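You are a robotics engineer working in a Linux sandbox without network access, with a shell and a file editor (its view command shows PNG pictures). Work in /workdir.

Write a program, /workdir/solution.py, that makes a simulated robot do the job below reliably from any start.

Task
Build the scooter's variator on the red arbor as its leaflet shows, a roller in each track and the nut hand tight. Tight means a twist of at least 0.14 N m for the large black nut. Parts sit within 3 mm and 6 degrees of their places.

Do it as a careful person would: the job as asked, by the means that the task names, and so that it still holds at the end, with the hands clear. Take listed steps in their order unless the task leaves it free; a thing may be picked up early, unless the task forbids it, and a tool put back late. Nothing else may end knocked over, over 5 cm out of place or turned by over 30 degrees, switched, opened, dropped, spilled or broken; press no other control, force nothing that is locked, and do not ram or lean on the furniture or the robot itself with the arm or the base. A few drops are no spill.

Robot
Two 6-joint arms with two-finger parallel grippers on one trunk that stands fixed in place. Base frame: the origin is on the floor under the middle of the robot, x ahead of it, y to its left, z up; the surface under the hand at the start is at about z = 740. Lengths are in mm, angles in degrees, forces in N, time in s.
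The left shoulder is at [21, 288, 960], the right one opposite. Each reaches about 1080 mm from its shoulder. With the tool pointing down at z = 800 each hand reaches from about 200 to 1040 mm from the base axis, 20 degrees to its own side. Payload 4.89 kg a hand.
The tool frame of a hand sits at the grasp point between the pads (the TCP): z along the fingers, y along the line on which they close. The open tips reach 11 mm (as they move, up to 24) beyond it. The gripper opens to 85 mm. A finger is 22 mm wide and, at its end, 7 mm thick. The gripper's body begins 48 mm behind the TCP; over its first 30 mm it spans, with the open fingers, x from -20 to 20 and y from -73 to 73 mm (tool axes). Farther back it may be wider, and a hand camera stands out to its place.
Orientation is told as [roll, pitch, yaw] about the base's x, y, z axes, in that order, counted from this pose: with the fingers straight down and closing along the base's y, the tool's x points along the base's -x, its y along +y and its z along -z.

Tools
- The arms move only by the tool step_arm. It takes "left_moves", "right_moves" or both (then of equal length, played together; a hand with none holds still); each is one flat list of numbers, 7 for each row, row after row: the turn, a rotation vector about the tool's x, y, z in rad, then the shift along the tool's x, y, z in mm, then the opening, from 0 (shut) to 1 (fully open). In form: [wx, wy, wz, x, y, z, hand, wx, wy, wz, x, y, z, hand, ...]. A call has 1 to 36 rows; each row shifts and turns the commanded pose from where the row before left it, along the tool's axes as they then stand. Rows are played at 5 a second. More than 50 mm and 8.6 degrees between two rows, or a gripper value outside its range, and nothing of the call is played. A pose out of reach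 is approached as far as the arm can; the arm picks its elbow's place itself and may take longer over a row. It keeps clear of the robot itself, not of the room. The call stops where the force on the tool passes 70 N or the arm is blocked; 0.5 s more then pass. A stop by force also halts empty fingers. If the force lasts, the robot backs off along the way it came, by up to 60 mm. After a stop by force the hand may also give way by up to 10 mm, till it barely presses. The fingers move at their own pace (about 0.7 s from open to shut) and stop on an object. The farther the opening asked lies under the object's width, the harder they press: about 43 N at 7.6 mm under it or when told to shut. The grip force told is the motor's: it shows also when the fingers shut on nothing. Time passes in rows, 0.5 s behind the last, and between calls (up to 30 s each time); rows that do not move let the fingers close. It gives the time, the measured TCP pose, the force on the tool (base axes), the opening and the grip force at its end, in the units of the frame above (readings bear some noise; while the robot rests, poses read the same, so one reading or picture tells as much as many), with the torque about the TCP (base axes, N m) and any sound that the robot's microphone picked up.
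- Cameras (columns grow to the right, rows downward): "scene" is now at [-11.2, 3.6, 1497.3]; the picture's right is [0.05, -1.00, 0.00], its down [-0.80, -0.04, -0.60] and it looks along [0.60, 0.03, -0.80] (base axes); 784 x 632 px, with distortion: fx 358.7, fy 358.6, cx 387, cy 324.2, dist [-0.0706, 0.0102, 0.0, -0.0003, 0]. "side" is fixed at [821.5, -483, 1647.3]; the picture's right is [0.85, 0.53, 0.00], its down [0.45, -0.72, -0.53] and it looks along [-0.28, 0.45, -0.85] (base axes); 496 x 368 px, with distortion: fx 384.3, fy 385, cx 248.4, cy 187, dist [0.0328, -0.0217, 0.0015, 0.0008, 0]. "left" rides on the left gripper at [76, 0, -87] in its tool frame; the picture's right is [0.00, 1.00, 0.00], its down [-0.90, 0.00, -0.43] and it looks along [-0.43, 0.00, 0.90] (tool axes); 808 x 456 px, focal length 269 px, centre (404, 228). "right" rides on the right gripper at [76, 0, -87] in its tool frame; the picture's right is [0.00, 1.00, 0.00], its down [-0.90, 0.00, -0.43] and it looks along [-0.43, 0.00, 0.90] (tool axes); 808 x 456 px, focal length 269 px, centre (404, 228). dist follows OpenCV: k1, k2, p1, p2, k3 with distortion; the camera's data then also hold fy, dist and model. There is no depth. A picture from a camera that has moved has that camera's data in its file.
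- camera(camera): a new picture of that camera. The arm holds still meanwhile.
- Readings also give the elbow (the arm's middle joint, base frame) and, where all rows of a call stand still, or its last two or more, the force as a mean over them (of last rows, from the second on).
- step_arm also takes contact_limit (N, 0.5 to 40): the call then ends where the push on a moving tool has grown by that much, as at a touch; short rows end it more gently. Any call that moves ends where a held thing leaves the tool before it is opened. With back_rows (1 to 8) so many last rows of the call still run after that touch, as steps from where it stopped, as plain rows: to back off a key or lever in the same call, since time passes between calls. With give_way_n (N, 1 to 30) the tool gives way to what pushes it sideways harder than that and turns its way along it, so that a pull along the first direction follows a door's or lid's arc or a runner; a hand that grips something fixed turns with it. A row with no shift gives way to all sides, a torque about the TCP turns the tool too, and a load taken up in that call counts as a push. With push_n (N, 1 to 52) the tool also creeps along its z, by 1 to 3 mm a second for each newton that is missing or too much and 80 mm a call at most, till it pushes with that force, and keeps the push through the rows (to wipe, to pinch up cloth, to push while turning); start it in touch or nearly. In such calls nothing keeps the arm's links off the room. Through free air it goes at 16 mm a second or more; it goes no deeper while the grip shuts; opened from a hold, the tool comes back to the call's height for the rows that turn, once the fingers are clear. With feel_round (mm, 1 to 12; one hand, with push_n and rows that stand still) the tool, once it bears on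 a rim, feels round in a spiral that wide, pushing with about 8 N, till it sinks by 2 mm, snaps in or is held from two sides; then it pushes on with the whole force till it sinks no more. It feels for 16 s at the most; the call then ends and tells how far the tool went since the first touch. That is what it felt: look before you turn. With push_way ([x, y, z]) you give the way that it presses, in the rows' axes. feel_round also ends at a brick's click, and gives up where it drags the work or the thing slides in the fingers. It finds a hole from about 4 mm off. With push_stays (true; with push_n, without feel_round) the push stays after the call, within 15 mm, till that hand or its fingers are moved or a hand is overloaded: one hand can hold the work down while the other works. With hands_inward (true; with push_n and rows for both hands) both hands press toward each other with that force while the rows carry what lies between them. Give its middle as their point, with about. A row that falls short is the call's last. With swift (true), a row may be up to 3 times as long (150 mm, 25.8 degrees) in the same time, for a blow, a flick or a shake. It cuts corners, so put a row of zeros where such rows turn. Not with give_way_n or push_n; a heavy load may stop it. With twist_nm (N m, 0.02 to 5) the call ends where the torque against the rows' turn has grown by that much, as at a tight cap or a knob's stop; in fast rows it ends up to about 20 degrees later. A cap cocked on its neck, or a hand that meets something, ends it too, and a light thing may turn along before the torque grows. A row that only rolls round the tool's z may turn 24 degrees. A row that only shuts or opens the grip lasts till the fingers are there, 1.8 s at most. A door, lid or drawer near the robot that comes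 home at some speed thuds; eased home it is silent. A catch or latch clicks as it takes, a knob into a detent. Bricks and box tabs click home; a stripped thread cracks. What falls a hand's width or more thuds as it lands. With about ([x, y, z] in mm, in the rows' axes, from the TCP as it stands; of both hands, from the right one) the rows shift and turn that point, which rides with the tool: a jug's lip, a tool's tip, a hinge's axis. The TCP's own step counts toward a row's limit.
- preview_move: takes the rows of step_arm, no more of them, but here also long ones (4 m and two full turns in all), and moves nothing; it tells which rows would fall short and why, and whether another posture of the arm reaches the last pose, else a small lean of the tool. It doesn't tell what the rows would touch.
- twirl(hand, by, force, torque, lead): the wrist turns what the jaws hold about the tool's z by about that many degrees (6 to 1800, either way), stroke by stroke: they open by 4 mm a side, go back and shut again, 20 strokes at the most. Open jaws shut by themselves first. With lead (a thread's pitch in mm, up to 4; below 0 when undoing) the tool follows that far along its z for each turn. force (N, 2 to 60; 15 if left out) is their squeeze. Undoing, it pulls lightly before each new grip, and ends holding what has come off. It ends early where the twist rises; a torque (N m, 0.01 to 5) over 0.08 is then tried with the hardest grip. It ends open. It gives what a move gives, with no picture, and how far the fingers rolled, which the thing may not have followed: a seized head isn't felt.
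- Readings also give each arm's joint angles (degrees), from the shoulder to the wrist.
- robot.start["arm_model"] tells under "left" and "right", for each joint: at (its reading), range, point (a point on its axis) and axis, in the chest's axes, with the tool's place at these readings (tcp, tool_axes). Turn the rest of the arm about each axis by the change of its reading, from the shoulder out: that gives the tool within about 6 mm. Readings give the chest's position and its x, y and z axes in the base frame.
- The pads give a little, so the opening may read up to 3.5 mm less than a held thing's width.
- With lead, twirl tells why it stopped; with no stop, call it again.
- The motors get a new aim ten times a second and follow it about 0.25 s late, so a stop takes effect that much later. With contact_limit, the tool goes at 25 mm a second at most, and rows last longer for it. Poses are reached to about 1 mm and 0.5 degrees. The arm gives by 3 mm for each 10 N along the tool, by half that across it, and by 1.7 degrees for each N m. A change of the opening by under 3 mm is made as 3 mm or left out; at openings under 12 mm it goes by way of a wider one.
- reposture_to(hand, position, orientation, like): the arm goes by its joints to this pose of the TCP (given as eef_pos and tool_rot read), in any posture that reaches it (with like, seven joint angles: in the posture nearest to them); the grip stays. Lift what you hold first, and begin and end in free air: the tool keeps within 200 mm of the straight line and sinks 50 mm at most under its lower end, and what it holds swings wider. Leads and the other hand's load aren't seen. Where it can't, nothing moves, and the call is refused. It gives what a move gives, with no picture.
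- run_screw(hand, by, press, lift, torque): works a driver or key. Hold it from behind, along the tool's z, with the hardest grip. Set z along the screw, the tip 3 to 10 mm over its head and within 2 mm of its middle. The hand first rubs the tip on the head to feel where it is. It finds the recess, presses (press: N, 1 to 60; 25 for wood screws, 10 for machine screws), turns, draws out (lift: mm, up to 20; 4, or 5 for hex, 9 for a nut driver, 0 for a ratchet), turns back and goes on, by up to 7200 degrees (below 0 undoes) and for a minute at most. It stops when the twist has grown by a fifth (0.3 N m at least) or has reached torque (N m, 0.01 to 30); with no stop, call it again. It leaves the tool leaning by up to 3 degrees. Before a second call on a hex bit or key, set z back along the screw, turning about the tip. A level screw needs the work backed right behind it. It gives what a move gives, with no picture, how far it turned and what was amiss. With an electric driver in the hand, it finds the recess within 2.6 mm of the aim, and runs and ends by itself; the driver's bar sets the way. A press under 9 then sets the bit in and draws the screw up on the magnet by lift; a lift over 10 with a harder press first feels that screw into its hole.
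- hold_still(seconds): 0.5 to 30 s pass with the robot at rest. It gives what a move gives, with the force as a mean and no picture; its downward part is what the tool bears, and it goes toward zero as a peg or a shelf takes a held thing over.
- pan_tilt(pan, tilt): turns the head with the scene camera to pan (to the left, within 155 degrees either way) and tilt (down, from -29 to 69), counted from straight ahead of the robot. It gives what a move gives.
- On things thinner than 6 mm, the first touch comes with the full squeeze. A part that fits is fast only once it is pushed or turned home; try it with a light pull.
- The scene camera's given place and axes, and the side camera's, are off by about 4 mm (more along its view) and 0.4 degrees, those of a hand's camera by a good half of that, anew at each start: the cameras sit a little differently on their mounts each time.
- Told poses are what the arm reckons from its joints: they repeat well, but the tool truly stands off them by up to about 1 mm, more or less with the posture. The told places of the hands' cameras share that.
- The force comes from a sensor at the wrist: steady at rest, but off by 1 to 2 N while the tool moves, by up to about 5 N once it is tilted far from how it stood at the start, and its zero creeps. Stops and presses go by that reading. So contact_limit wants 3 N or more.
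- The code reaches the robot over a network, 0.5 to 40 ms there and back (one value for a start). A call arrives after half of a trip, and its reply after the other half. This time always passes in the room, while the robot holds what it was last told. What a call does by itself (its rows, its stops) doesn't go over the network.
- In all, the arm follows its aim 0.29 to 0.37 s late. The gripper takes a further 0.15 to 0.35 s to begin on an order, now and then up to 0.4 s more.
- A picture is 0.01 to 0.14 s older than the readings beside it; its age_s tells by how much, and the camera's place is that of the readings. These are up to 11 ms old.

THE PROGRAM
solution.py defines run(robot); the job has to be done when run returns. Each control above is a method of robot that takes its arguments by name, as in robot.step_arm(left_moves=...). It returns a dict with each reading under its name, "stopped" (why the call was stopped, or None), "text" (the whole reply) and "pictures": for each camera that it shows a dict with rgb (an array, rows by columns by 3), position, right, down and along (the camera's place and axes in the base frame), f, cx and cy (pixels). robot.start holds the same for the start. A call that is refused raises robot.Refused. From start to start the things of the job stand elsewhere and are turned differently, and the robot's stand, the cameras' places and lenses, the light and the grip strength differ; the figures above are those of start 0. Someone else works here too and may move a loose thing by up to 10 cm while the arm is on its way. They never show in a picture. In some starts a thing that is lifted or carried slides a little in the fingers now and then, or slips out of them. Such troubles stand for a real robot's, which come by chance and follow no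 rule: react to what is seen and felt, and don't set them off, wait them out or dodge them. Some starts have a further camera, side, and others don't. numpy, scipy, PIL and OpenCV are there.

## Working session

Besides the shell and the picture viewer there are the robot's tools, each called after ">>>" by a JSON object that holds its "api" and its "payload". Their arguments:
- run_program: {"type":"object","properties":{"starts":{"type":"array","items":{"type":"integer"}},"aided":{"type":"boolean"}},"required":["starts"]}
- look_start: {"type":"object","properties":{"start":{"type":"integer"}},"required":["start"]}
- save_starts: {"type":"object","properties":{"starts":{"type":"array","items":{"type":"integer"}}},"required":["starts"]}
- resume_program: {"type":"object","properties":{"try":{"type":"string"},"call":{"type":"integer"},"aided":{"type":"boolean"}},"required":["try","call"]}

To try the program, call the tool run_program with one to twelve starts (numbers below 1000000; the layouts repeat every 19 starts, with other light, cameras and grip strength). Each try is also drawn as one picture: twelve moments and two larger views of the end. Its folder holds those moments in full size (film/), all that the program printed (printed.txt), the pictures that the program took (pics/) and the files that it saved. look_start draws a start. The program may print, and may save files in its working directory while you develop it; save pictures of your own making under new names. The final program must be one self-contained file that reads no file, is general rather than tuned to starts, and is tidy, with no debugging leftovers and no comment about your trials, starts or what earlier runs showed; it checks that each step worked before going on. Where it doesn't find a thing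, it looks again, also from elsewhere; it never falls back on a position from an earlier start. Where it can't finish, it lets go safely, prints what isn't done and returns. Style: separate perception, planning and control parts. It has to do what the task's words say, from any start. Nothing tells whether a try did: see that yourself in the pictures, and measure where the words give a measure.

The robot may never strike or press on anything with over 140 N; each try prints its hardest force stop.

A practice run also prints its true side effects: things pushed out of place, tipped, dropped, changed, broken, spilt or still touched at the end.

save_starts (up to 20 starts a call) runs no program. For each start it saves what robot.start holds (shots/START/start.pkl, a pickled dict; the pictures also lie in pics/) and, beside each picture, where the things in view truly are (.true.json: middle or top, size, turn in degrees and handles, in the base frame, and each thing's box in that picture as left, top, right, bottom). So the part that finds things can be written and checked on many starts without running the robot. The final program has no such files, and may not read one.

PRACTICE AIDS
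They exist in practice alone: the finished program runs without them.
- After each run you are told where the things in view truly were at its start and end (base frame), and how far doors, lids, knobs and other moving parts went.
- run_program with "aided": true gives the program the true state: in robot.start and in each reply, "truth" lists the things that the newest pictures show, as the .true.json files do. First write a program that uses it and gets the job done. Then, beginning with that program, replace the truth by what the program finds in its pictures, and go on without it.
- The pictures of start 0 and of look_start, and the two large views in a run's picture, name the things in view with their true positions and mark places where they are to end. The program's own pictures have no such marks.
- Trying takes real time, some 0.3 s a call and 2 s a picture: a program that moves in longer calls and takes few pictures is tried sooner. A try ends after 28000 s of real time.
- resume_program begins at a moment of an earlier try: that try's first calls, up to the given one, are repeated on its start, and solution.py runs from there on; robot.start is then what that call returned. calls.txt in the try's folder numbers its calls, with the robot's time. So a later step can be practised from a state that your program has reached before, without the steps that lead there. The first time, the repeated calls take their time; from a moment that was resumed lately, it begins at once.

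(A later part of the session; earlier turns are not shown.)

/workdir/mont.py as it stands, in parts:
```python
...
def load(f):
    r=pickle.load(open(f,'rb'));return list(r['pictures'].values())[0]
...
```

View /workdir/tmp/a.png

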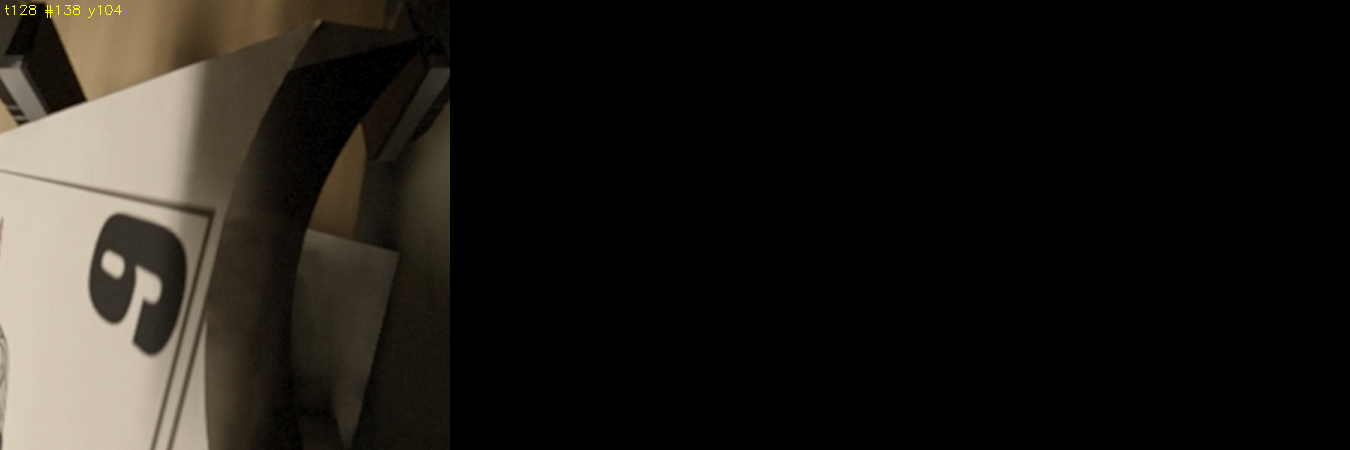

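```bash
cd /workdir && sed -n 420,700p src/g_job.py; ls runs/035_start128 runs/035_start128/film | head -40
```

```text
            hand.move(at_height(hand.aim, centre[2] + 4))
            go_aside(shifted(centre, turn("z", seat.yaw) @ [x, y, 4]) + [0, 0, 0, yaw, 0, 0])

    def screw_nut_on(self):
        for _ in range(4):
            if TWIST_REACHED in self.hand.twirl(900, force=20, torque=HAND_TIGHT, lead=THREAD_PITCH):
                self.tight = True
                return

    def screw_nut_off(self, nut):
        """Takes a nut that sits badly off the thread again."""
        hand = self.hand
        grasps = mounting_grasps(replace(nut, axes=turn("z", nut.yaw)), [hand.arm], self.terrain(nut))
        if not grasps:
            raise GiveUp("the nut sits badly and is out of reach")
        self.tight, self.unchecked = False, True
        self.travel(shifted(grasps[0].pose, 30 * UP), opening=grasps[0].opening)
        hand.feel_down(grasps[0].pose[2])
        self.loose.remove(nut)
        if any(CAME_OFF in hand.twirl(-900, force=20, torque=1.0, lead=-THREAD_PITCH) for _ in range(4)):
            hand.pinch(LEAFLET[NUT].width, LEAFLET[NUT].squeeze, 0)
            hand.hold = grasps[0].thing.seen_from(grasps[0].pose)
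        hand.rise(30)

    def put_in(self):
        """Brings the held part to its seat and lets it go there."""
        hand = self.hand
        shape, self.unchecked = hand.hold.shape, True
        self.last_place = self.stack.arbor.place
        self.travel(self.over_seat()[2])
        slid, swung = self.check_hold()
        if slid > 4 or swung > 6:
            raise Setback(f"the {shape.name} has slid in the fingers")
        seat, goal, above = self.over_seat()
        hand.line_up(above)
        try:
            self.lower_in(seat, goal)
            if shape is NUT:
                self.screw_nut_on()
            else:
                hand.let_go(5.5 if shape is ROLLER else 8 if shape is SLIDE else 11)
        finally:
            hand.move(at_height(hand.aim, above[2] + 5), 12)

    def note_fall(self, shape):
        """Notes where a part fell; if a large one may hang on the post, it looks for that from a safe height."""
        self.last_place = self.hand.pose
        if shape in self.missing(LARGE) and apart(self.last_place, self.stack.arbor.place) < 90:
            views = self.look_round(self.stack.arbor.point(0, 0, ARBOR.height + shape.height - 20), 3)
            if caught := caught_on_post(self.stack, shape, views):
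                self.loose.append(caught)
                self.unchecked = False

    def check_stack(self, shape):
        """Looks which seats of a kind of part are taken; if a part is amiss, it looks again from all sides."""
        middle = self.stack.arbor.point(0, 0, LEAFLET[shape].foot + 10)
        elsewhere = [t for t in self.loose if t.shape is not shape or t.foot < TABLE + 45]
        for count in (2, 4):
            views = self.look_round(middle, count)
            astray = read_stack(self.stack, shape, views, self.hand.side)
            self.loose = list(elsewhere)
            if sum(t.shape is shape for t in self.things) == LEAFLET[shape].count and not astray:
                break
        else:
            stray = best_of([t for t in (*astray, stray_on_stack(self.stack, shape, views, self.hand.side)) if t], 0)
            if stray and self.missing([shape]):
                self.loose.append(stray)
        self.unchecked = False

    def do_step(self, shape):
        """Puts all parts of one kind on the arbor; after a setback it looks again and goes on from there."""
        setbacks, fallen = 0, False
        while True:
            try:
                if self.hand.hold:
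                    self.put_down()
                if fallen:
                    self.note_fall(shape)
                    fallen = False
                if self.unchecked:
                    self.check_stack(shape)
                if len(self.stack.parts[shape]) == LEAFLET[shape].count:
                    return
                if shape is PLATE and setbacks:
                    self.unchecked = True
                    self.do_step(ROLLER)
                if shape is FACE:
                    self.take_stock()
                    self.clear_arbor()
                if shape is NUT and (on_thread := self.small_parts_near(self.stack.arbor.place, 5)):
                    self.screw_nut_off(on_thread[0])
                else:
                    self.take(shape)
                    self.put_in()
            except Setback as why:
                setbacks, fallen = setbacks + 1, fallen or isinstance(why, Fall)
                if setbacks > 7 + LEAFLET[shape].count:
                    raise GiveUp(str(why)) from why

    def build(self):
        self.park()
        self.hand = self.hands["left"]
        self.find_fixtures()
        for shape in LEAFLET:
            self.do_step(shape)

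    def finish(self):
        """Puts down what is still held, and takes the hands away."""
        for action in (lambda: self.hand.hold and self.put_down(), self.park):
            try:
                action()
            except (Setback, GiveUp) as why:
                print("While clearing up:", why)

    def undone(self):
        left = [shape.name for shape, step in LEAFLET.items()
                if not self.stack or len(self.stack.parts[shape]) < step.count]
        return left + ([] if self.tight else ["tightening the nut"])


def run(robot):
    job = Job(robot)
    try:
        job.build()
    except (GiveUp, Setback, robot.Refused) as why:
        print("Stopped:", why)
    job.finish()
    print("Not done: " + ", ".join(job.undone()) if job.undone() else "The variator is built and its nut is hand tight.")
runs/035_start128:
calls.txt
film
film.png
log.pkl
pics
printed.txt
solution.py
trace.txt

runs/035_start128/film:
00_0s.png
01_35s.png
02_85s.png
03_151s.png
04_232s.png
05_388s.png
06_643s.png
07_879s.png
08_1142s.png
09_1409s.png
10_1650s.png
11_1860s.png
```

```bash
cd /workdir && sed -n 1,260p src/d_survey.py
```

```text
# =============================================================================
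# Perception: the table from high above
# =============================================================================

HUES = {ROLLER: (1.1, -0.48), SHIM: (-0.2, 0.1), WASHER: (0.05, -0.1),
        SLIDE: (0.33, -0.13), SLEEVE: (0.33, -0.13), NUT: (0.33, -0.13)}
SHADED_RED = 0.55


def tint_of(view):
    """How much bluer, redder and lighter than the table top each pixel is; notes the table's hue."""
    red, green, blue = np.moveaxis(np.log(cv2.GaussianBlur(view.rgb, (0, 0), 0.7) + 8), -1, 0)
    tint = np.dstack([blue - red, red - green, green])
    near = (view.from_above(~view.hidden, TABLE) > 0.99) & (np.linalg.norm(MAP - view.place[:2], axis=-1) < 350)
    seen = view.from_above(tint, TABLE)[near]
    wood = np.percentile(seen, 25, axis=0)
    for _ in range(3):
        wood = np.median(seen[np.abs(seen[:, 0] - wood[0]) < 0.1], axis=0)
    view.wood_hue = float(wood[0])
    return (tint - wood).astype(np.float32)


def peaks(values, least, spacing):
    """The places of a map's local maxima, highest first."""
    tops = (values >= widened(values, spacing)) & (values > least)
    found = []
    for place in MAP[tops][np.argsort(-values[tops])]:
        if all(apart(place, other) > spacing for other in found):
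            found.append(place)
    return found


def footprint(things):
    return np.any([thing.relief > 0 for thing in things], axis=0)


def tall_bodies(thing):
    """Cylinders round the parts of a thing that hide the table behind them."""
    if thing.shape is ARBOR:
        cylinders = [(22, 10, 38), (12, 10, 147)]
    elif thing.shape in (FACE, CUP):
        cylinders = [(60, 0, thing.shape.height - 6)]
    else:
        cylinders = []
    return [np.vstack([circle(r, z, 8)[:, :3] for z in heights]) + thing.point(0, 0, 0) for r, *heights in cylinders]


@dataclass(eq=False)
class Spot:
    """A place that stands out in the survey: its hue, and how clearly it is a thing of its own."""
    place: np.ndarray
    hue: np.ndarray
    merit: float

    def hue_gap(self, shape):
        """How unlike a shape's hue this one is; a roller on its end looks as grey as the steel parts."""
        gap = float(np.linalg.norm(self.hue - HUES[shape]))
        return min(gap, self.hue_gap(NUT) + 0.25) if shape is ROLLER else gap


class Survey:
    """What pictures from high above tell: where the table is bare, and where things lie."""

    def __init__(self, views):
        self.views = views
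        self.tints = [tint_of(view) for view in views]
        self.bare = np.zeros(MAP_SIZE, bool)
        for view, tint in zip(views, self.tints):
            wood = (np.abs(tint) < [0.17, 0.12, 1.2]).all(axis=2) & ~view.hidden
            wood = cv2.morphologyEx(wood.astype(np.uint8), cv2.MORPH_OPEN, np.ones((13, 13), np.uint8))
            self.bare |= view.from_above(wood, TABLE + 5) > 0.99
        patches, _ = ndimage.label(self.bare)
        self.bare = patches == np.bincount(patches[self.bare]).argmax()
        self.border = cv2.convexHull(MAP[self.bare].astype(np.float32))[:, 0]
        self.table = enclosed(self.border)
        self.bulk = cv2.GaussianBlur(depth_within(self.table & ~self.bare), (0, 0), 1.5)
        self.tint = self.mosaic()

    def mosaic(self, bodies=()):
        """The tints on the map, each cell from the nearest view in which no body hides it."""
        total, weights = 0.0, 1e-30
        for view, tint in zip(self.views, self.tints):
            seen = view.from_above(~(view.hidden | view.shadow(bodies)), TABLE + 10) > 0.99
            weight = seen * (1 + (np.linalg.norm(MAP - view.place[:2], axis=-1) / 380) ** 2) ** -14
            total = total + weight[..., None] * view.from_above(tint, TABLE + 10)
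            weights = weights + weight
        return (total / weights[..., None]).astype(np.float32)

    def views_of(self, place, count=4):
        point = np.array([place[0], place[1], TABLE])
        return sorted((v for v in self.views if v.shows(v.pixels(point))), key=lambda v: apart(v.place, place))[:count]

    def table_edges(self):
        """Points along the table's edges, anticlockwise and with their tangents, as far as the pictures show them."""
        seen = np.any([view.from_above(~view.hidden, TABLE) > 0.99 for view in self.views], axis=0)
        edges = loop(cv2.approxPolyDP(self.border, 10, True)[:, 0], TABLE, 10)
        return edges[depth_within(np.pad(seen[1:-1, 1:-1], 1))[cells(edges)] > 30]

    def arbor(self):
        """The arbor, known by its red square, or None."""
        red = cv2.morphologyEx((self.tint[..., 1] > 0.22).astype(np.uint8), cv2.MORPH_CLOSE, np.ones((9, 9), np.uint8))
        fits = []
        for border in cv2.findContours(red, cv2.RETR_EXTERNAL, cv2.CHAIN_APPROX_SIMPLE)[0]:
            middle, sides, _ = cv2.minAreaRect(border)
            if 110 < CELL * min(sides) and CELL * max(sides) < 170:
                place = MAP_CORNER + CELL * np.array(middle[::-1])
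                fits.append(located(ARBOR, self.views_of(place), place, TABLE, 14))
        return best_of(fits, 0.3)

    def board(self):
        """The roller board, known by its two rows of blue rollers, or None."""
        blue = np.clip(self.tint[..., 0], 0, 1)
        dots = np.clip(cv2.GaussianBlur(blue, (0, 0), 2.5) - cv2.GaussianBlur(blue, (0, 0), 8), 0, None)
        yaws = np.arange(-32, 33, 2.0)
        match = np.array([sum(ndimage.shift(dots, -(turn("z", yaw) @ bed)[:2] / CELL, order=0) for bed in BEDS)
                          for yaw in yaws])
        fits = []
        for place in filter(self.views_of, peaks(match.max(axis=0), 1.5, 20)[:3]):
            rest = Rest(turn("z", yaws[match.argmax(axis=0)[cells(place)]] - 3), BOARD.height / 2, 6)
            fits.append(located(BOARD, self.views_of(place), place, TABLE, 12, [rest]))
        return best_of([thing.on_table() for thing in fits], 0.5)

    def large_parts(self, shapes, known):
        """The fits of large shapes that lie flat on the table, apart from the known things."""
        fits = []
        for place in peaks(self.bulk, 14, 30):
            size = self.bulk[cells(place)]
            if all(apart(place, thing.place) > 30 for thing in known):
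                fits.append(best_of([located(shape, self.views_of(place), place, TABLE, 16, keep=2)
                                     for shape in shapes if 0.45 < size / shape.radius < 1.3], 0))
        return [thing.on_table() for thing in fits if thing]

    def fallen_part(self, shape, known, near):
        """The best fit of a large part that has come down near a place, where it may lean on other things."""
        feet = np.array([near[0], near[1], TABLE]) + shift_grid(120, 2.5, (0, 6, 12))
        covers = [thing for thing in known if thing.shape in (ARBOR, FACE, CUP)]
        for thing in covers:
            feet = feet[np.linalg.norm((feet - thing.place)[:, :2], axis=1) > 30]
        return askew(shape, self.views_of(near), feet, covers)

    def clutter(self, known):
        """A height map of what else stands on the table, such as the leaflets, which may hide its border."""
        explained = depth_within(~footprint(known)) < 10
        unknown = ~self.bare & ~explained
        beside_bulk = depth_within(depth_within(self.table & unknown) < 25) < 150
        depth = depth_within(unknown & (self.table | beside_bulk))
        return (depth > 3) * (TABLE + np.minimum(4 * depth, 270))

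    def small_spots(self, known):
        """The spots where something small stands out from what it lies on."""
        flats = [thing for thing in known if thing.shape in (ARBOR, BOARD, PLATE, GEAR) and thing.foot < TABLE + 20]
        tint = self.mosaic([body for thing in known for body in tall_bodies(thing)])
        contrast, ground = tint.copy(), np.zeros(MAP_SIZE, np.float32)
        for thing in flats:
            contrast[thing.relief > 0] -= np.median(tint[thing.relief > 0], axis=0)
            ground = np.maximum(ground, thing.relief)
        contrast = np.clip(contrast * [80, 130, 40] + 128, 0, 255).astype(np.uint8)
        oddness = np.linalg.norm(contrast - cv2.medianBlur(contrast, 25).astype(np.float32), axis=-1) / 8
        clutter = self.clutter(known)
        bulky = depth_within(clutter < TABLE + 100) < 30
        even = ((widened(ground, 4) + widened(-ground, 4) < 3) & (depth_within(self.table) > 10) & ~bulky)
        even = even.astype(np.float32)
        oddness = (cv2.GaussianBlur(np.minimum(oddness, 4) * even, (0, 0), 2.5)
                   / np.maximum(cv2.GaussianBlur(even, (0, 0), 2.5), 0.7))
        hue = cv2.GaussianBlur(tint, (0, 0), 2)[..., :2]
        crowding = cv2.GaussianBlur((clutter > 0).astype(np.float32), (0, 0), 12)
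        return [Spot(place, hue[cells(place)], oddness[cells(place)] - 4 * crowding[cells(place)])
                for place in peaks(oddness, 1.0, 10) if hue[cells(place)][1] < SHADED_RED
                if all(apart(place, thing.place) > 14 for thing in known if thing.shape is not BOARD)]


# =============================================================================
# Perception: a close look at a part
# =============================================================================

def has_its_hue(thing, views):
    """Whether a thing has its colour: a roller round its brass core, the plate also over the rollers."""
    low, high, percentile = {ROLLER: (0.65, 9, 75), SHIM: (-9, 0.2, 50), WASHER: (-9, 0.4, 50),
                             PLATE: (0.0, 0.95, 90)}.get(thing.shape, (0.0, 0.8, 50))
    return low < hue_of(thing, views, percentile) < high


def stands_out(thing, views):
    """Whether a thing's shape in the pictures is clearly bluer than what is round it."""
    inside, outside = [np.zeros(1)], [np.zeros(1)]
    for view in views:
        shadow, hues = view.shadow([thing.edges]), cv2.GaussianBlur(view.hues, (0, 0), 1)
        core, border = ndimage.minimum_filter(shadow, 5), ndimage.maximum_filter(shadow, 13) & ~shadow
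        inside.append(hues[core & ~view.hidden])
        outside.append(hues[border & ~view.hidden])
    return np.percentile(np.concatenate(inside), 25) > np.percentile(np.concatenate(outside), 75) + 0.12


def sunk_in(thing, other):
    return other.shape.holds(other.local(thing.edges + 2.5 * UP)).mean() > 0.3


def convincing(fits, views, covers, favourite=None):
    """The fit that the pictures bear out best and that leaves the fewest edges over, if any is good enough."""
    merits = {}
    for thing in fits:
        share = explained(thing, views, covers)
        if thing.shape is SLIDE and share > 0.7 or thing is favourite and stands_out(thing, views):
            least = 0.38
        else:
            least = 0.6 if thing.shape.height < 4 and thing.lean > 40 else 0.47
        if thing.support > least and has_its_hue(thing, views) and not any(sunk_in(thing, other) for other in covers):
            merits[thing] = thing.support + share + 0.12 * (thing is favourite)
    return max(merits, key=merits.get, default=None)


def recognised(shapes, views, near, levels, covers, radius=12, former=None):
    """The one of the shapes that lies near a place on one of the levels, or as it formerly did; or None."""
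    fits = [located(shape, views, near, level, radius, covers=covers) for shape, level in product(shapes, levels)]
    resting, fits = best_of([t for t in fits if has_its_hue(t, views)], 0.25), []
    if resting:
        tilted = resting
        for _ in range(3):
            tilted = refined(tilted, views, [2.5, 2.5, 2.5, 8, 8, 0 if tilted.shape.round else 8],
                             tilted.axes, covers, reaches=(4, 3, 2, 1.5, 1.5))
        fits += [resting, tilted]
    if former and not any(t.support > 0.55 for t in fits):
        fits.append(tumbled(former, views, 6, 15, 18, covers))
    return convincing(fits, views, covers, resting if max(levels) < TABLE + 30 else None)


def propped(shapes, views, near, levels, covers):
    """The one of the small shapes that lies near a place in any attitude, or None."""
    guesses = [Thing(shape, np.array([near[0], near[1], np.mean(levels) + 9])) for shape in shapes if shape in HUES]
    most_lean = {SLIDE: 180, SHIM: 45, WASHER: 45}
    return convincing([tumbled(t, views, 9, most_lean.get(t.shape, 90), 0 if t.shape.round else t.shape.rests[0].period / 2,
                               covers) for t in guesses], views, covers)


def in_fingers(thing, view, twist):
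    """Where a thing has come to be between fingers that have closed on it, twisted against its flats."""
    frame = tool_axes(view.pose)
    thing = thing.moved(np.array([*frame[:, 1] * -thing.seen_from(view.pose).place[1], 0, 0, twist]))
    span = 16 if thing.shape in (CUP, PLATE) else 0
    return sought(thing, [view], np.outer(np.arange(-1.5, 1.6, 0.5), frame[:, 0]), spins(span),
                  [0.8, 0.8, 0.15, 0.2, 0.2, span / 5])


def still_in_fingers(thing, view, first_view):
    """Where a carried thing is now: as it was, unless the picture has changed so as to show that it has slid."""
    if len(thing.outline(view)) < 30:
        return thing
    frame = tool_axes(view.pose)
    steady = refined(thing, [view], [0.3, 0.3, 0.3, 0.1, 0.1, 0.1], frame, reaches=(1.5, 1.5))
    sinks = np.outer(np.arange(-9, 1.1, 0.5), frame[2])
    shifts = (sinks[:, None] + np.outer(np.arange(-2, 2.1, 0.5), [1, 0, 0])).reshape(-1, 3)
    swing = 0 if thing.shape.round and abs(thing.axes[:, 2] @ frame[:, 1]) > 0.9 else 24
    slid = sought(thing, [view], shifts, spins(swing, [0, 1, 0], 3), [1, 0.5, 1.5, 0.1, swing / 6, 0.1], frame)
    margins = {steady: 0.0, slid: 0.12}
    if thing.shape is PLATE:
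        margins[sought(thing, [view], shift_grid(0.6, 0.6), spins(24), [0.5, 0.5, 0.3, 0.1, 0.1, 3], frame)] = 0.04
    at_first = {t: rated(t.seen_from(view.pose).carried_to(first_view.pose), [first_view]).support for t in margins}
    return max(margins, key=lambda t: t.support - margins[t] - max(at_first[t] - at_first[steady], 0))
```

```bash
cd /workdir && cat t23.py; python3 t23.py 035_start128 59; cat rl.py; cat dev_tail.py
```

```text
from rl import *

R=Run(sys.argv[1]);n=int(sys.argv[2])
print([c[0] for c in R.calls if c[1]=='Survey'])
_,a,_,_=R.call(n,'Survey')
sv=Survey(a[0])
_,b,_,_=R.call(n-30,'read_stack')
st=b[0]
board=Survey(R.get([c for c in R.calls if c[1]=='Survey'][0])[1][0]).board()
known=[*st.things,board]
known+=sv.large_parts([s for s in LARGE if not st.parts[s]],known)
cl=sv.clutter(known)
spots=sv.small_spots(known)
t=sv.mosaic([body for thing in known for body in tall_bodies(thing)])
im=np.clip(np.dstack([t[...,2]+t[...,1]+t[...,0],t[...,2],t[...,2]+t[...,1]])*70+150,0,255).astype(np.uint8)
im2=np.dstack([sv.bare*120,sv.table*80,np.clip(cl-TABLE,0,255)]).astype(np.uint8)
ims=[]
for i in(im,im2):
    i=cv2.resize(i,None,fx=2,fy=2)[::-1,::-1].copy()
    for s in spots:
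        r,c=cells(s.place);p=(i.shape[1]-2*int(c),i.shape[0]-2*int(r))
        cv2.circle(i,p,14,(0,255,255),1);cv2.putText(i,'%.1f %.1f'%(s.merit,s.hue[0]),(p[0]+14,p[1]),0,0.4,(0,0,255) if len(ims)==0 else (255,255,255),1)
    ims.append(i)
cv2.imwrite('tmp/a.png',ims[0]);cv2.imwrite('tmp/b.png',cv2.resize(ims[1],None,fx=.6,fy=.6))
for s in sorted(spots,key=lambda s:-s.merit): print(s.place,s.hue.round(2),round(s.merit,1))
[40, 223, 277, 371]
[ 688. -194.] [ 0.93 -0.37] 3.7
[ 640. -200.] [ 0.86 -0.33] 3.7
[ 798. -416.] [ 0.43 -0.14] 3.7
[ 680. -124.] [ 1.06 -0.44] 3.6
[ 632. -130.] [ 1.04 -0.41] 3.6
[ 888. -448.] [0. 0.] 3.6
[622. -58.] [ 1.01 -0.4 ] 3.6
[672. -52.] [ 1.03 -0.42] 3.5
[ 916. -162.] [ 0.28 -0.1 ] 3.5
[770. 232.] [ 0.42 -0.12] 3.4
[ 680. -566.] [ 0.71 -0.28] 3.4
[ 784. -558.] [ 0.64 -0.25] 3.3
[ 748. -466.] [ 0.2  -0.04] 3.3
[746.  16.] [ 0.37 -0.12] 3.3
[ 688. -688.] [ 0.48 -0.18] 3.2
[ 740. -426.] [ 0.25 -0.05] 3.2
[754. 300.] [ 0.59 -0.19] 3.0
[996. 340.] [ 0.36 -0.14] 2.8
[ 560. -172.] [ 0.14 -0.02] 2.8
[ 816. -754.] [ 0.67 -0.28] 2.7
[658. 136.] [-0.24  0.38] 2.7
[ 696. -420.] [ 0.34 -0.09] 2.7
[812.  70.] [ 0.15 -0.02] 2.7
[896. 424.] [-0.13  0.05] 2.6
[ 802. -614.] [ 0.55 -0.23] 2.5
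[ 828. -338.] [-0.41  0.19] 2.5
[ 656. -458.] [-0.17  0.13] 2.5
[ 862. -490.] [ 0.19 -0.07] 2.4
[ 734. -508.] [ 0.41 -0.12] 2.4
[744. 262.] [ 0.23 -0.06] 2.4
[658.  86.] [-0.24  0.35] 2.3
[ 668. -424.] [ 0.26 -0.05] 2.3
[ 822. -490.] [ 0.33 -0.11] 2.3
[ 712. -484.] [0.03 0.  ] 2.2
[808. -26.] [-0.21  0.11] 2.2
[ 862. -396.] [ 0.24 -0.08] 2.2
[ 864. -412.] [ 0.42 -0.14] 2.1
[ 822. -276.] [-0.3   0.14] 2.0
[1018.  544.] [-0.14  0.05] 2.0
[ 684. -506.] [ 0.44 -0.14] 1.9
[654. 170.] [-0.29  0.49] 1.8
[ 864. -454.] [ 0.31 -0.11] 1.8
[ 718. -454.] [ 0.49 -0.16] 1.8
[ 822. -460.] [ 0.36 -0.12] 1.7
[1016.  302.] [ 0.12 -0.04] 1.7
[950. 346.] [-0.02  0.02] 1.7
[ 696. -454.] [ 0.43 -0.14] 1.5
[ 760. -286.] [0.06 0.  ] 1.5
[1004.  642.] [ 0.01 -0.  ] 1.3
[ 826. -442.] [ 0.41 -0.14] 1.3
[ 816. -428.] [ 0.39 -0.14] 1.3
[930. 340.] [ 0.04 -0.01] 1.3
[ 738. -274.] [ 0.06 -0.04] 1.2
[794. 494.] [ 0.02 -0.  ] 1.1
[ 818. -124.] [-0.1  -0.02] 1.1
[ 832. -408.] [ 0.39 -0.14] 1.1
[ 770. -344.] [-0.03  0.04] 1.1
[654. 606.] [-0.03  0.02] 1.1
[784. 394.] [ 0.09 -0.03] 1.1
[704. 250.] [ 0.42 -0.15] 1.1
[ 930. -406.] [ 0.23 -0.08] 1.0
[ 744. -358.] [ 0.04 -0.04] 1.0
[740. 214.] [ 0.33 -0.09] 1.0
[702. 286.] [ 0.49 -0.15] 0.8
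[986. 294.] [ 0.42 -0.14] 0.7
[820. 318.] [ 0.27 -0.09] 0.2
[ 886. -100.] [ 0.12 -0.04] 0.2
[992. 276.] [ 0.35 -0.11] 0.1
[ 920. -104.] [-0.11  0.05] 0.0
[1046.  306.] [ 0.02 -0.  ] 0.0
[948. 294.] [ 0.44 -0.14] -0.0
[842. 328.] [ 0.11 -0.03] -0.0
[ 962. -392.] [-0.1   0.03] -0.0
[862. 330.] [ 0.07 -0.02] -0.1
[1046. -380.] [-0.14  0.04] -0.5
# offline access to a recorded run:  R=Run('019_start1'); R.call(n) -> (name,args,kw,result); R.view(n)
from dev import *
import os
M=use()
SH={v.name:v for v in vars(M).values() if isinstance(v,M.Shape)}
class Run:
    def __init__(s,run):
        s.dir=glob.glob('runs/%s*'%run)[0] if not os.path.isdir('runs/'+run) else 'runs/'+run
        s.start,s.log,s.calls=pickle.load(open(s.dir+'/log.pkl','rb'));s.cache={}
    def truth(s,n):
        while s.log[n-1][0]!='camera': n-=1
        return s.log[n-1][2].get('truth') or []
    def rgb(s,n,side):
        fs=sorted((f for f in glob.glob(s.dir+'/pics/*.png') if '/000_' not in f),key=lambda f:int(f.split('/')[-1].split('_')[0]))
        f=fs[sum(c[0]=='camera' for c in s.log[:n])-1];assert side in f
        return cv2.imread(f)[...,::-1]
    def un(s,x):
        if isinstance(x,tuple) and x and isinstance(x[0],str):
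            if x[0]=='#view':
                _,n,side,pose,w,mount,hue=x
                if n not in s.cache:
                    if len(s.cache)>24: s.cache.clear()
                    p=dict(s.log[n-1][2]['pictures'][side]);p['rgb']=s.rgb(n,side);s.cache[n]=v=M.View(p,pose,w,mount,hue);v.n=n;v.side=side
                return s.cache[n]
            if x[0]=='#thing': return M.Thing(SH[x[1]],*x[2:])
            if x[0]=='#shape': return SH[x[1]]
            if x[0]=='#stack':
                st=M.Stack(dict(zip(M.SIDES,s.un(x[1]))))
                for t in s.un(x[2]): st.parts[t.shape].append(t)
                return st
        if isinstance(x,list): return [s.un(y) for y in x]
        return x
    def get(s,c): return c[1],s.un(c[2]),{k:s.un(v) for k,v in c[3].items()},s.un(c[4])
    def call(s,n,name=None): return s.get(min((c for c in s.calls if name in(None,c[1])),key=lambda c:abs(c[0]-n)))
    def each(s,name): 
        for c in s.calls:
            if c[1]==name: yield (c[0],*s.get(c)[1:])
def near_truth(R,n,p):
    t=min(R.truth(n) or [None],key=lambda t:t and np.linalg.norm(t['centre']-p));return t


# ---- development only
import pickle, time, traceback, sys
np.set_printoptions(suppress=True,legacy='1.25',linewidth=200)
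SPENT={};CALLS=[];LOG=[];TRACE=[];TRUTH={}
def note(*a): TRACE.append('#%d '%len(LOG)+' '.join(str(x) for x in a))
class Recorder:
    def __init__(s,robot): s.robot=robot;s.start=robot.start;s.Refused=robot.Refused
    def __getattr__(s,name):
        def call(**kw):
            t0=time.time();r=getattr(s.robot,name)(**kw);SPENT[name]=SPENT.get(name,0)+time.time()-t0
            q={k:v for k,v in r.items() if k not in('text','pictures','arm_model')}
            if name=='camera': q['pictures']={k:{**p,'rgb':None} for k,p in r['pictures'].items()};TRUTH['now']=r.get('truth') or []
            else: q.pop('truth',None)
            LOG.append((name,kw,q))
            if r.get('stopped') and 'as much as was asked' not in r['stopped']: note('  STOP',r['stopped'][:110])
            return r
        return call
def show(x,truth=True):
    if isinstance(x,Thing):
        t=min(TRUTH.get('now') or [None],key=lambda t:t and np.linalg.norm(t['centre']-x.place))
        tt=''
        if truth and t and np.linalg.norm(t['centre']-x.place)<25: tt=' ~%s%s y%d t%d'%(t['name'][-9:],(x.place-t['centre']).round(1).tolist(),t['yaw'],t['tilt'])
        return '<%s %s y%.1f l%.1f s%.2f%s>'%(x.shape.name.split()[-1],x.place.round(1).tolist(),x.yaw,x.lean,x.support,tt)
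    if isinstance(x,Grasp): return '{%s %s w%.0f/%.0f c%.1f f%d}'%(x.side[0],x.pose.round(1).tolist()[:5],x.width,x.opening,x.cost,x.flip)
    if isinstance(x,Shape): return x.name.split()[-1]
    if isinstance(x,np.ndarray): return str(x.round(1).tolist())
    if isinstance(x,(list,tuple)): return '['+' '.join(show(y) for y in x)+']'
    if isinstance(x,float): return '%.1f'%x
    if isinstance(x,(View,Job,Hand,Stack)): return ''
    return str(x)
def traced(owner,name,args=True,extra=None):
    f=owner[name] if isinstance(owner,dict) else getattr(owner,name)
    def g(*a,**k):
        if args=='before': note(name,show(a[1:]))
        r=f(*a,**k)
        if args!='before': note(' ',name,show(a[1:2]) if args else '','->',show(r),extra(r,*a) if extra else '')
        return r
    if isinstance(owner,dict): owner[name]=g
    else: setattr(owner,name,g)
G=globals()
for n in('do_step','pick','put_down','survey_table'): traced(Job,n,'before')
traced(Job,'examine');traced(Job,'check_hold',False,lambda r,j:show(j.hand.held))
traced(Job,'find_fixtures',False,lambda r,j:show([*j.stack.arbors.values(),j.board,*j.loose])+show([h.mount for h in j.hands.values()]))
traced(Hand,'feel_down',True,lambda r,h,*a:'%s F%s w%.1f'%(show(h.pose),h.reply[h.side+'_force'],h.width))
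traced(Hand,'pinch',True,lambda r,h,*a:'%s w%.1f g%.1f F%s'%(a,h.width,h.reply[h.side+'_grip_force'],h.reply[h.side+'_force']) if not r else '')
traced(Hand,'twirl',True,lambda r,h,*a:'%s %s'%(show(h.pose),h.reply.get('fingers rolled')))
traced(G,'in_fingers',False,lambda r,t,v,*a:'w%.1f in tool %s'%(v.width,show(r.seen_from(v.pose).place)))
traced(G,'read_stack',False,lambda r,st,shape,vs,side:show(st.parts[shape]+(st.parts[CUP] if shape is ROLLER else st.parts[PLATE] if shape is SLIDE else [])))
_look=Hand.look
def look(s):
    v=_look(s);v.tag=(len(LOG),s.side,v.pose,v.width);v.hand=s;return v
Hand.look=look
def plain(x):
    if isinstance(x,View): return ('#view',*x.tag,x.hand.mount,x.hand.wood_hue)
    if isinstance(x,Thing): return ('#thing',x.shape.name,x.place,x.axes,x.support,x.evidence)
    if isinstance(x,Shape): return ('#shape',x.name)
    if isinstance(x,Stack): return ('#stack',plain(list(x.arbors.values())),plain(x.things[1:]))
    if isinstance(x,Survey): return None
    if isinstance(x,(list,tuple)): return [plain(y) for y in x]
    return x
def kept(name):
    f=G[name]
    def g(*a,**k):
        p=plain(a);r=f(*a,**k);CALLS.append((len(LOG),name,p,{n:plain(v) for n,v in k.items()},plain(r)));return r
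    G[name]=g
traced(G,'stray_on_stack',False);traced(Top,'best_edge',False);traced(Job,'feel_for_edge',False);traced(Job,'slide','before')
traced(G,'propped',False);traced(G,'caught_on_post',False);traced(Survey,'fallen_part')
for n in('caught_on_post','stray_on_stack','propped','recognised','in_fingers','still_in_fingers','read_stack'): kept(n)
_sv=Survey.__init__
def _svi(s,views): _sv(s,views);CALLS.append((len(LOG),'Survey',[plain(views)],{},None))
Survey.__init__=_svi
_init=Setback.__init__
def _noted(s,*a): note('SETBACK',*a);_init(s,*a)
Setback.__init__=_noted
_run=run
def run(robot):
    t0=time.time();c0=time.process_time()
    try: _run(Recorder(robot))
    except Exception: print(traceback.format_exc()[-150:]);note(traceback.format_exc())
    finally:
        open('trace.txt','w').write('\n'.join(TRACE)+'\n')
        pickle.dump(({k:v for k,v in robot.start.items() if k!='pictures'},LOG,CALLS),open('log.pkl','wb'))
        print('calls',len(LOG),'real %.0f cpu %.0f'%(time.time()-t0,time.process_time()-c0),{k[:3]:round(v) for k,v in SPENT.items()},'setbacks',sum('SETBACK' in l for l in TRACE))
```

View /workdir/tmp/a.png

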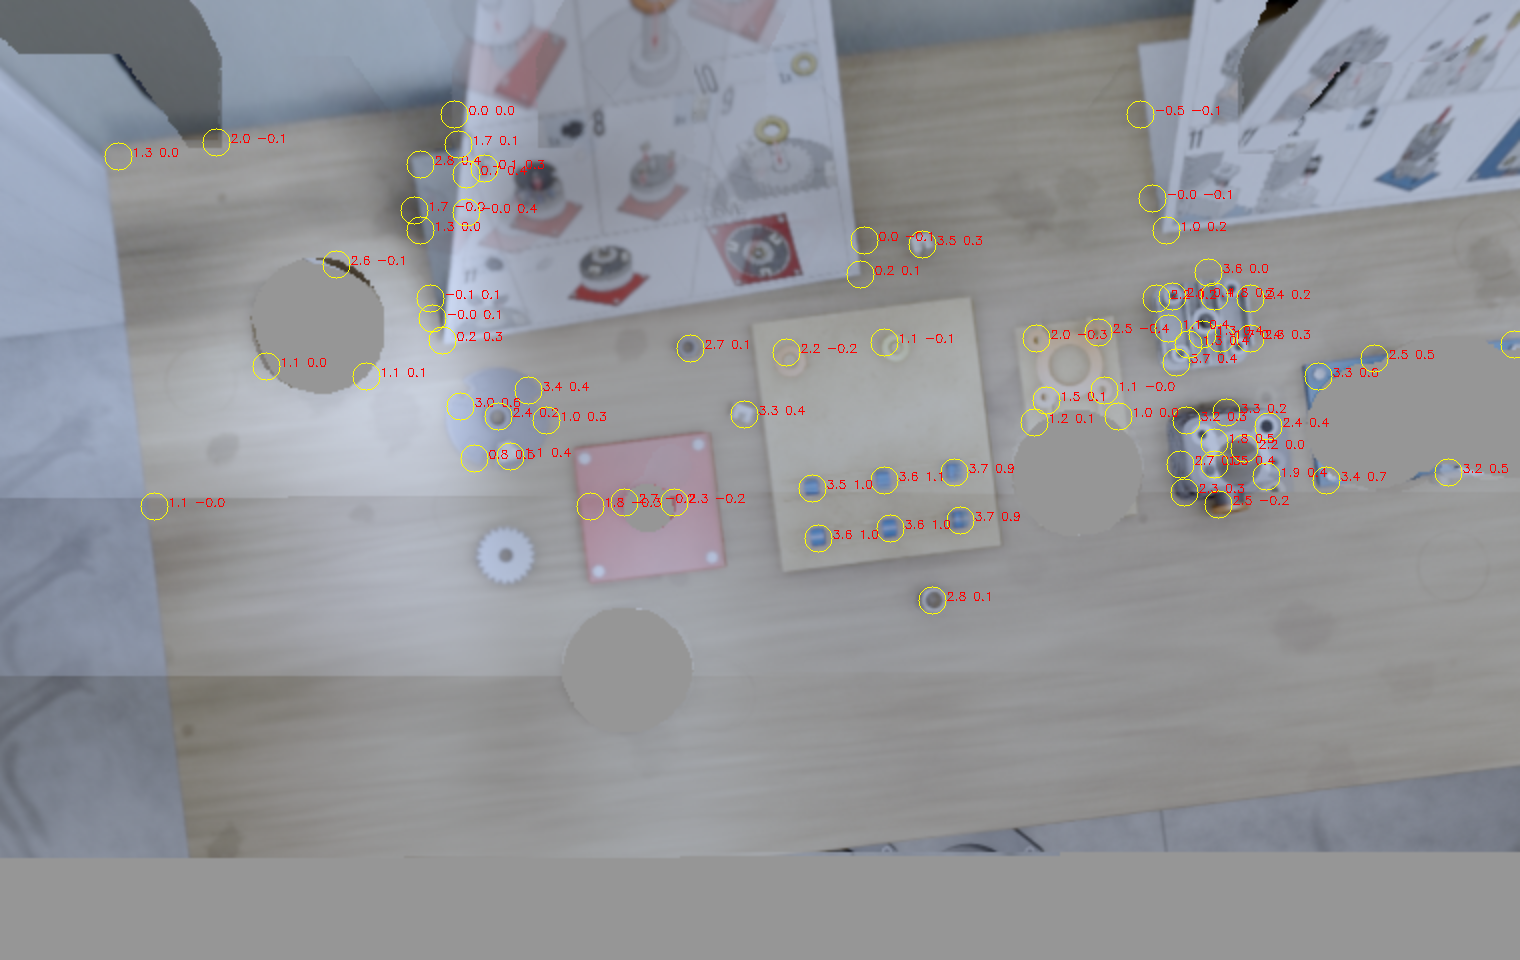

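View /workdir/tmp/b.png

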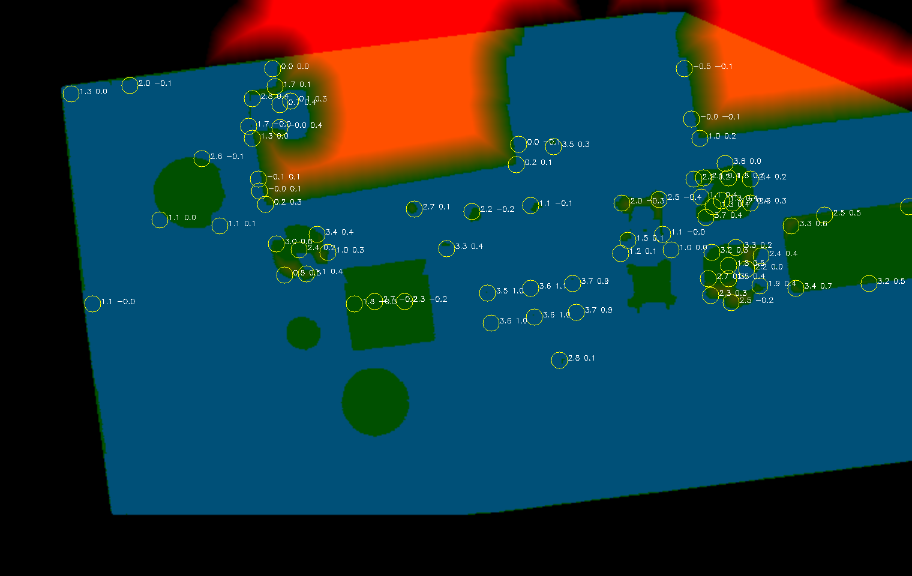

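View /workdir/runs/035_start128/film/00_0s.png

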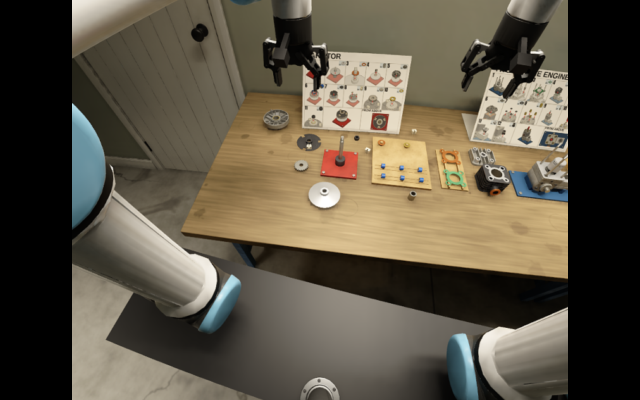

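```bash
cd /workdir && cat src/a_head.py | sed -n 1,140p; python3 - <<'E'
import pickle
st,log,calls=pickle.load(open('runs/035_start128/log.pkl','rb'))
for t in st['truth']: print({k:v for k,v in t.items() if k in('name','centre','size','yaw','tilt','top')})
E
ls runs | tr '\n' ' '; df -h /workdir | tail -1
```

```text
"""Builds the scooter's variator on the red arbor, in the order of its leaflet.

The file has four parts: geometry, perception, planning and control.
Lengths are in mm, angles in degrees and forces in N.  A pose of a hand is the
vector [x, y, z, yaw, pitch, roll]; its yaw is not wrapped, since the wrist
cannot turn all the way round.
"""
from dataclasses import dataclass, field, replace
from functools import cached_property, lru_cache
from itertools import product

import cv2
import numpy as np
from scipy import ndimage
from scipy.spatial.transform import Rotation

# =============================================================================
# Geometry
# =============================================================================

UP = np.array([0.0, 0.0, 1.0])
TOOL_DOWN = np.diag([-1.0, 1.0, -1.0])
SIDES = ("left", "right")
TABLE = 740.0

CELL, MAP_CORNER, MAP_SIZE = 2.0, np.array([200.0, -760.0]), (480, 760)
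MAP = MAP_CORNER + CELL * np.stack(np.indices(MAP_SIZE), axis=-1)


def turn(axes, *angles):
    """Rotation matrix for turns about the named axes (capitals: moving axes)."""
    return Rotation.from_euler(axes, angles if len(angles) > 1 else angles[0], degrees=True).as_matrix()


def unit(v):
    return v / np.maximum(np.linalg.norm(v, axis=-1, keepdims=True), 1e-9)


def heading(angle):
    a = np.radians(angle)
    return np.stack([np.cos(a), np.sin(a), np.zeros_like(a)], axis=-1)


def bearing(v):
    return np.degrees(np.arctan2(v[..., 1], v[..., 0]))


def slant(v):
    """The angle of a unit vector against the upright."""
    return float(np.degrees(np.arccos(np.clip(v[2], -1, 1))))


def wrap(angle, period=360.0):
    return (angle + period / 2) % period - period / 2


def apart(a, b):
    """Distance of two places, seen from above."""
    return float(np.hypot(a[0] - b[0], a[1] - b[1]))


def cells(points):
    """The map's rows and columns under these points."""
    index = np.clip(np.round((points[..., :2] - MAP_CORNER) / CELL).astype(int), 0, np.array(MAP_SIZE) - 1)
    return index[..., 0], index[..., 1]


def enclosed(corners):
    """The region of the map within a convex figure."""
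    spots = np.column_stack(cells(corners)[::-1]).astype(np.int32)
    return cv2.fillConvexPoly(np.zeros(MAP_SIZE, np.uint8), spots, 1).astype(bool)


def depth_within(region):
    """For each cell of a region of the map, how far it lies from the region's border."""
    return CELL * cv2.distanceTransform(region.astype(np.uint8), cv2.DIST_L2, 5)


def widened(heights, by):
    size = 2 * int(round(by / CELL)) + 1
    return cv2.dilate(heights, cv2.getStructuringElement(cv2.MORPH_ELLIPSE if by < 12 else cv2.MORPH_RECT, (size, size)))


def make_pose(place, yaw=0.0, pitch=0.0, roll=0.0):
    return np.array([*place, yaw, pitch, roll], float)


def tool_axes(pose):
    return Rotation.from_euler("ZYX", pose[..., 3:], degrees=True).as_matrix() @ TOOL_DOWN


def shifted(pose, by):
    return make_pose(pose[:3] + by, *pose[3:])


def at_height(pose, z):
    return make_pose([pose[0], pose[1], z], *pose[3:])


def rolled(pose, by):
    """A pose turned round the line of its fingers."""
    axes = turn("ZYX", *pose[3:]) @ turn("z", by)
    return make_pose(pose[:3], *(pose[3:] + wrap(Rotation.from_matrix(axes).as_euler("ZYX", degrees=True) - pose[3:])))


def tip_reach(width):
    """How far the finger tips reach beyond the TCP at an opening."""
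    return float(np.interp(width, [0, 13, 21, 30, 38.5, 48, 59, 72, 85],
                           [23.6, 24.1, 24.1, 23.5, 22.5, 21.1, 18.9, 15.4, 10.8]))

{'name': 'vaned pulley face', 'centre': [490.0, 132.0, 757.0], 'size': [112.0, 112.0, 34.0], 'yaw': 77.0, 'tilt': 0}
{'name': 'ribbed roller cup', 'centre': [830.0, 437.0, 760.0], 'size': [112.0, 112.0, 40.0], 'yaw': 16.0, 'tilt': 0}
{'name': 'notched ramp plate', 'centre': [742.0, 261.0, 746.0], 'size': [102.0, 100.0, 12.0], 'yaw': -100.0, 'tilt': 0}
{'name': 'starter gear', 'centre': [604.0, 253.0, 745.0], 'size': [56.0, 56.0, 10.0], 'yaw': 111.0, 'tilt': 0}
{'name': 'wide copper shim', 'centre': [797.0, -33.0, 760.0], 'size': [31.0, 31.0, 2.0], 'yaw': -83.0, 'tilt': 0}
{'name': 'steel drive sleeve', 'centre': [560.0, -170.0, 755.0], 'size': [24.0, 24.0, 30.0], 'yaw': 112.0, 'tilt': 0}
{'name': 'gold washer', 'centre': [809.0, -135.0, 760.0], 'size': [27.0, 27.0, 3.0], 'yaw': -83.0, 'tilt': 0}
{'name': 'blue roller weight', 'centre': [621.0, -59.0, 759.0], 'size': [18.0, 18.0, 14.0], 'yaw': 7.0, 'tilt': 90}
{'name': 'blue roller weight', 'centre': [630.0, -129.0, 759.0], 'size': [18.0, 18.0, 14.0], 'yaw': 7.0, 'tilt': 90}
{'name': 'blue roller weight', 'centre': [638.0, -198.0, 759.0], 'size': [18.0, 18.0, 14.0], 'yaw': 7.0, 'tilt': 90}
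{'name': 'blue roller weight', 'centre': [671.0, -53.0, 759.0], 'size': [18.0, 18.0, 14.0], 'yaw': 7.0, 'tilt': 90}
{'name': 'blue roller weight', 'centre': [679.0, -123.0, 759.0], 'size': [18.0, 18.0, 14.0], 'yaw': 7.0, 'tilt': 90}
{'name': 'blue roller weight', 'centre': [688.0, -192.0, 759.0], 'size': [18.0, 18.0, 14.0], 'yaw': 7.0, 'tilt': 90}
{'name': 'cream slide piece', 'centre': [709.0, 251.0, 750.0], 'size': [14.0, 19.0, 18.0], 'yaw': -41.0, 'tilt': 90}
{'name': 'cream slide piece', 'centre': [746.0, 16.0, 749.0], 'size': [14.0, 19.0, 18.0], 'yaw': 160.0, 'tilt': 0}
{'name': 'cream slide piece', 'centre': [913.0, -162.0, 749.0], 'size': [14.0, 19.0, 18.0], 'yaw': -163.0, 'tilt': 0}
002_start0 003_start0 004_start0 005_start0 005_start14 005_start3 005_start8 006_start1 006_start13 006_start2 006_start5 006_start9 007_start0 008_start0 009_start0 010_start0 011_start0 012_start0 013_start0 014_start0 015_start0 016_start0 017_start0 018_start1 019_start0 019_start1 019_start13 020_start1 020_start13 021_start0 021_start1 021_start13 021_start2 021_start3 021_start4 022_start0 022_start1 022_start13 022_start2 022_start3 022_start4 023_start10 023_start11 023_start14 023_start5 023_start6 023_start7 023_start8 023_start9 024_start10 024_start12 024_start14 024_start15 024_start16 024_start17 024_start18 024_start7 025_start13 025_start15 025_start18 025_start19 025_start2 025_start20 025_start22 025_start5 026_start1 026_start11 026_start12 026_start3 026_start4 026_start6 026_start8 026_start9 027_start100 027_start101 027_start102 027_start103 027_start104 027_start105 027_start106 027_start107 027_start108 027_start109 028_start105 028_start106 028_start110 028_start111 028_start112 028_start113 028_start114 028_start115 028_start116 028_start117 028_start118 029_start111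 030_start111 031_start111 032_start101 032_start106 032_start111 032_start113 032_start115 032_start117 033_start111 034_start101 034_start103 034_start106 034_start108 034_start111 034_start113 034_start115 034_start117 035_start119 035_start120 035_start121 035_start122 035_start123 035_start124 035_start125 035_start126 035_start127 035_start128 /dev/vda        252G   11G   71G  14% /
```

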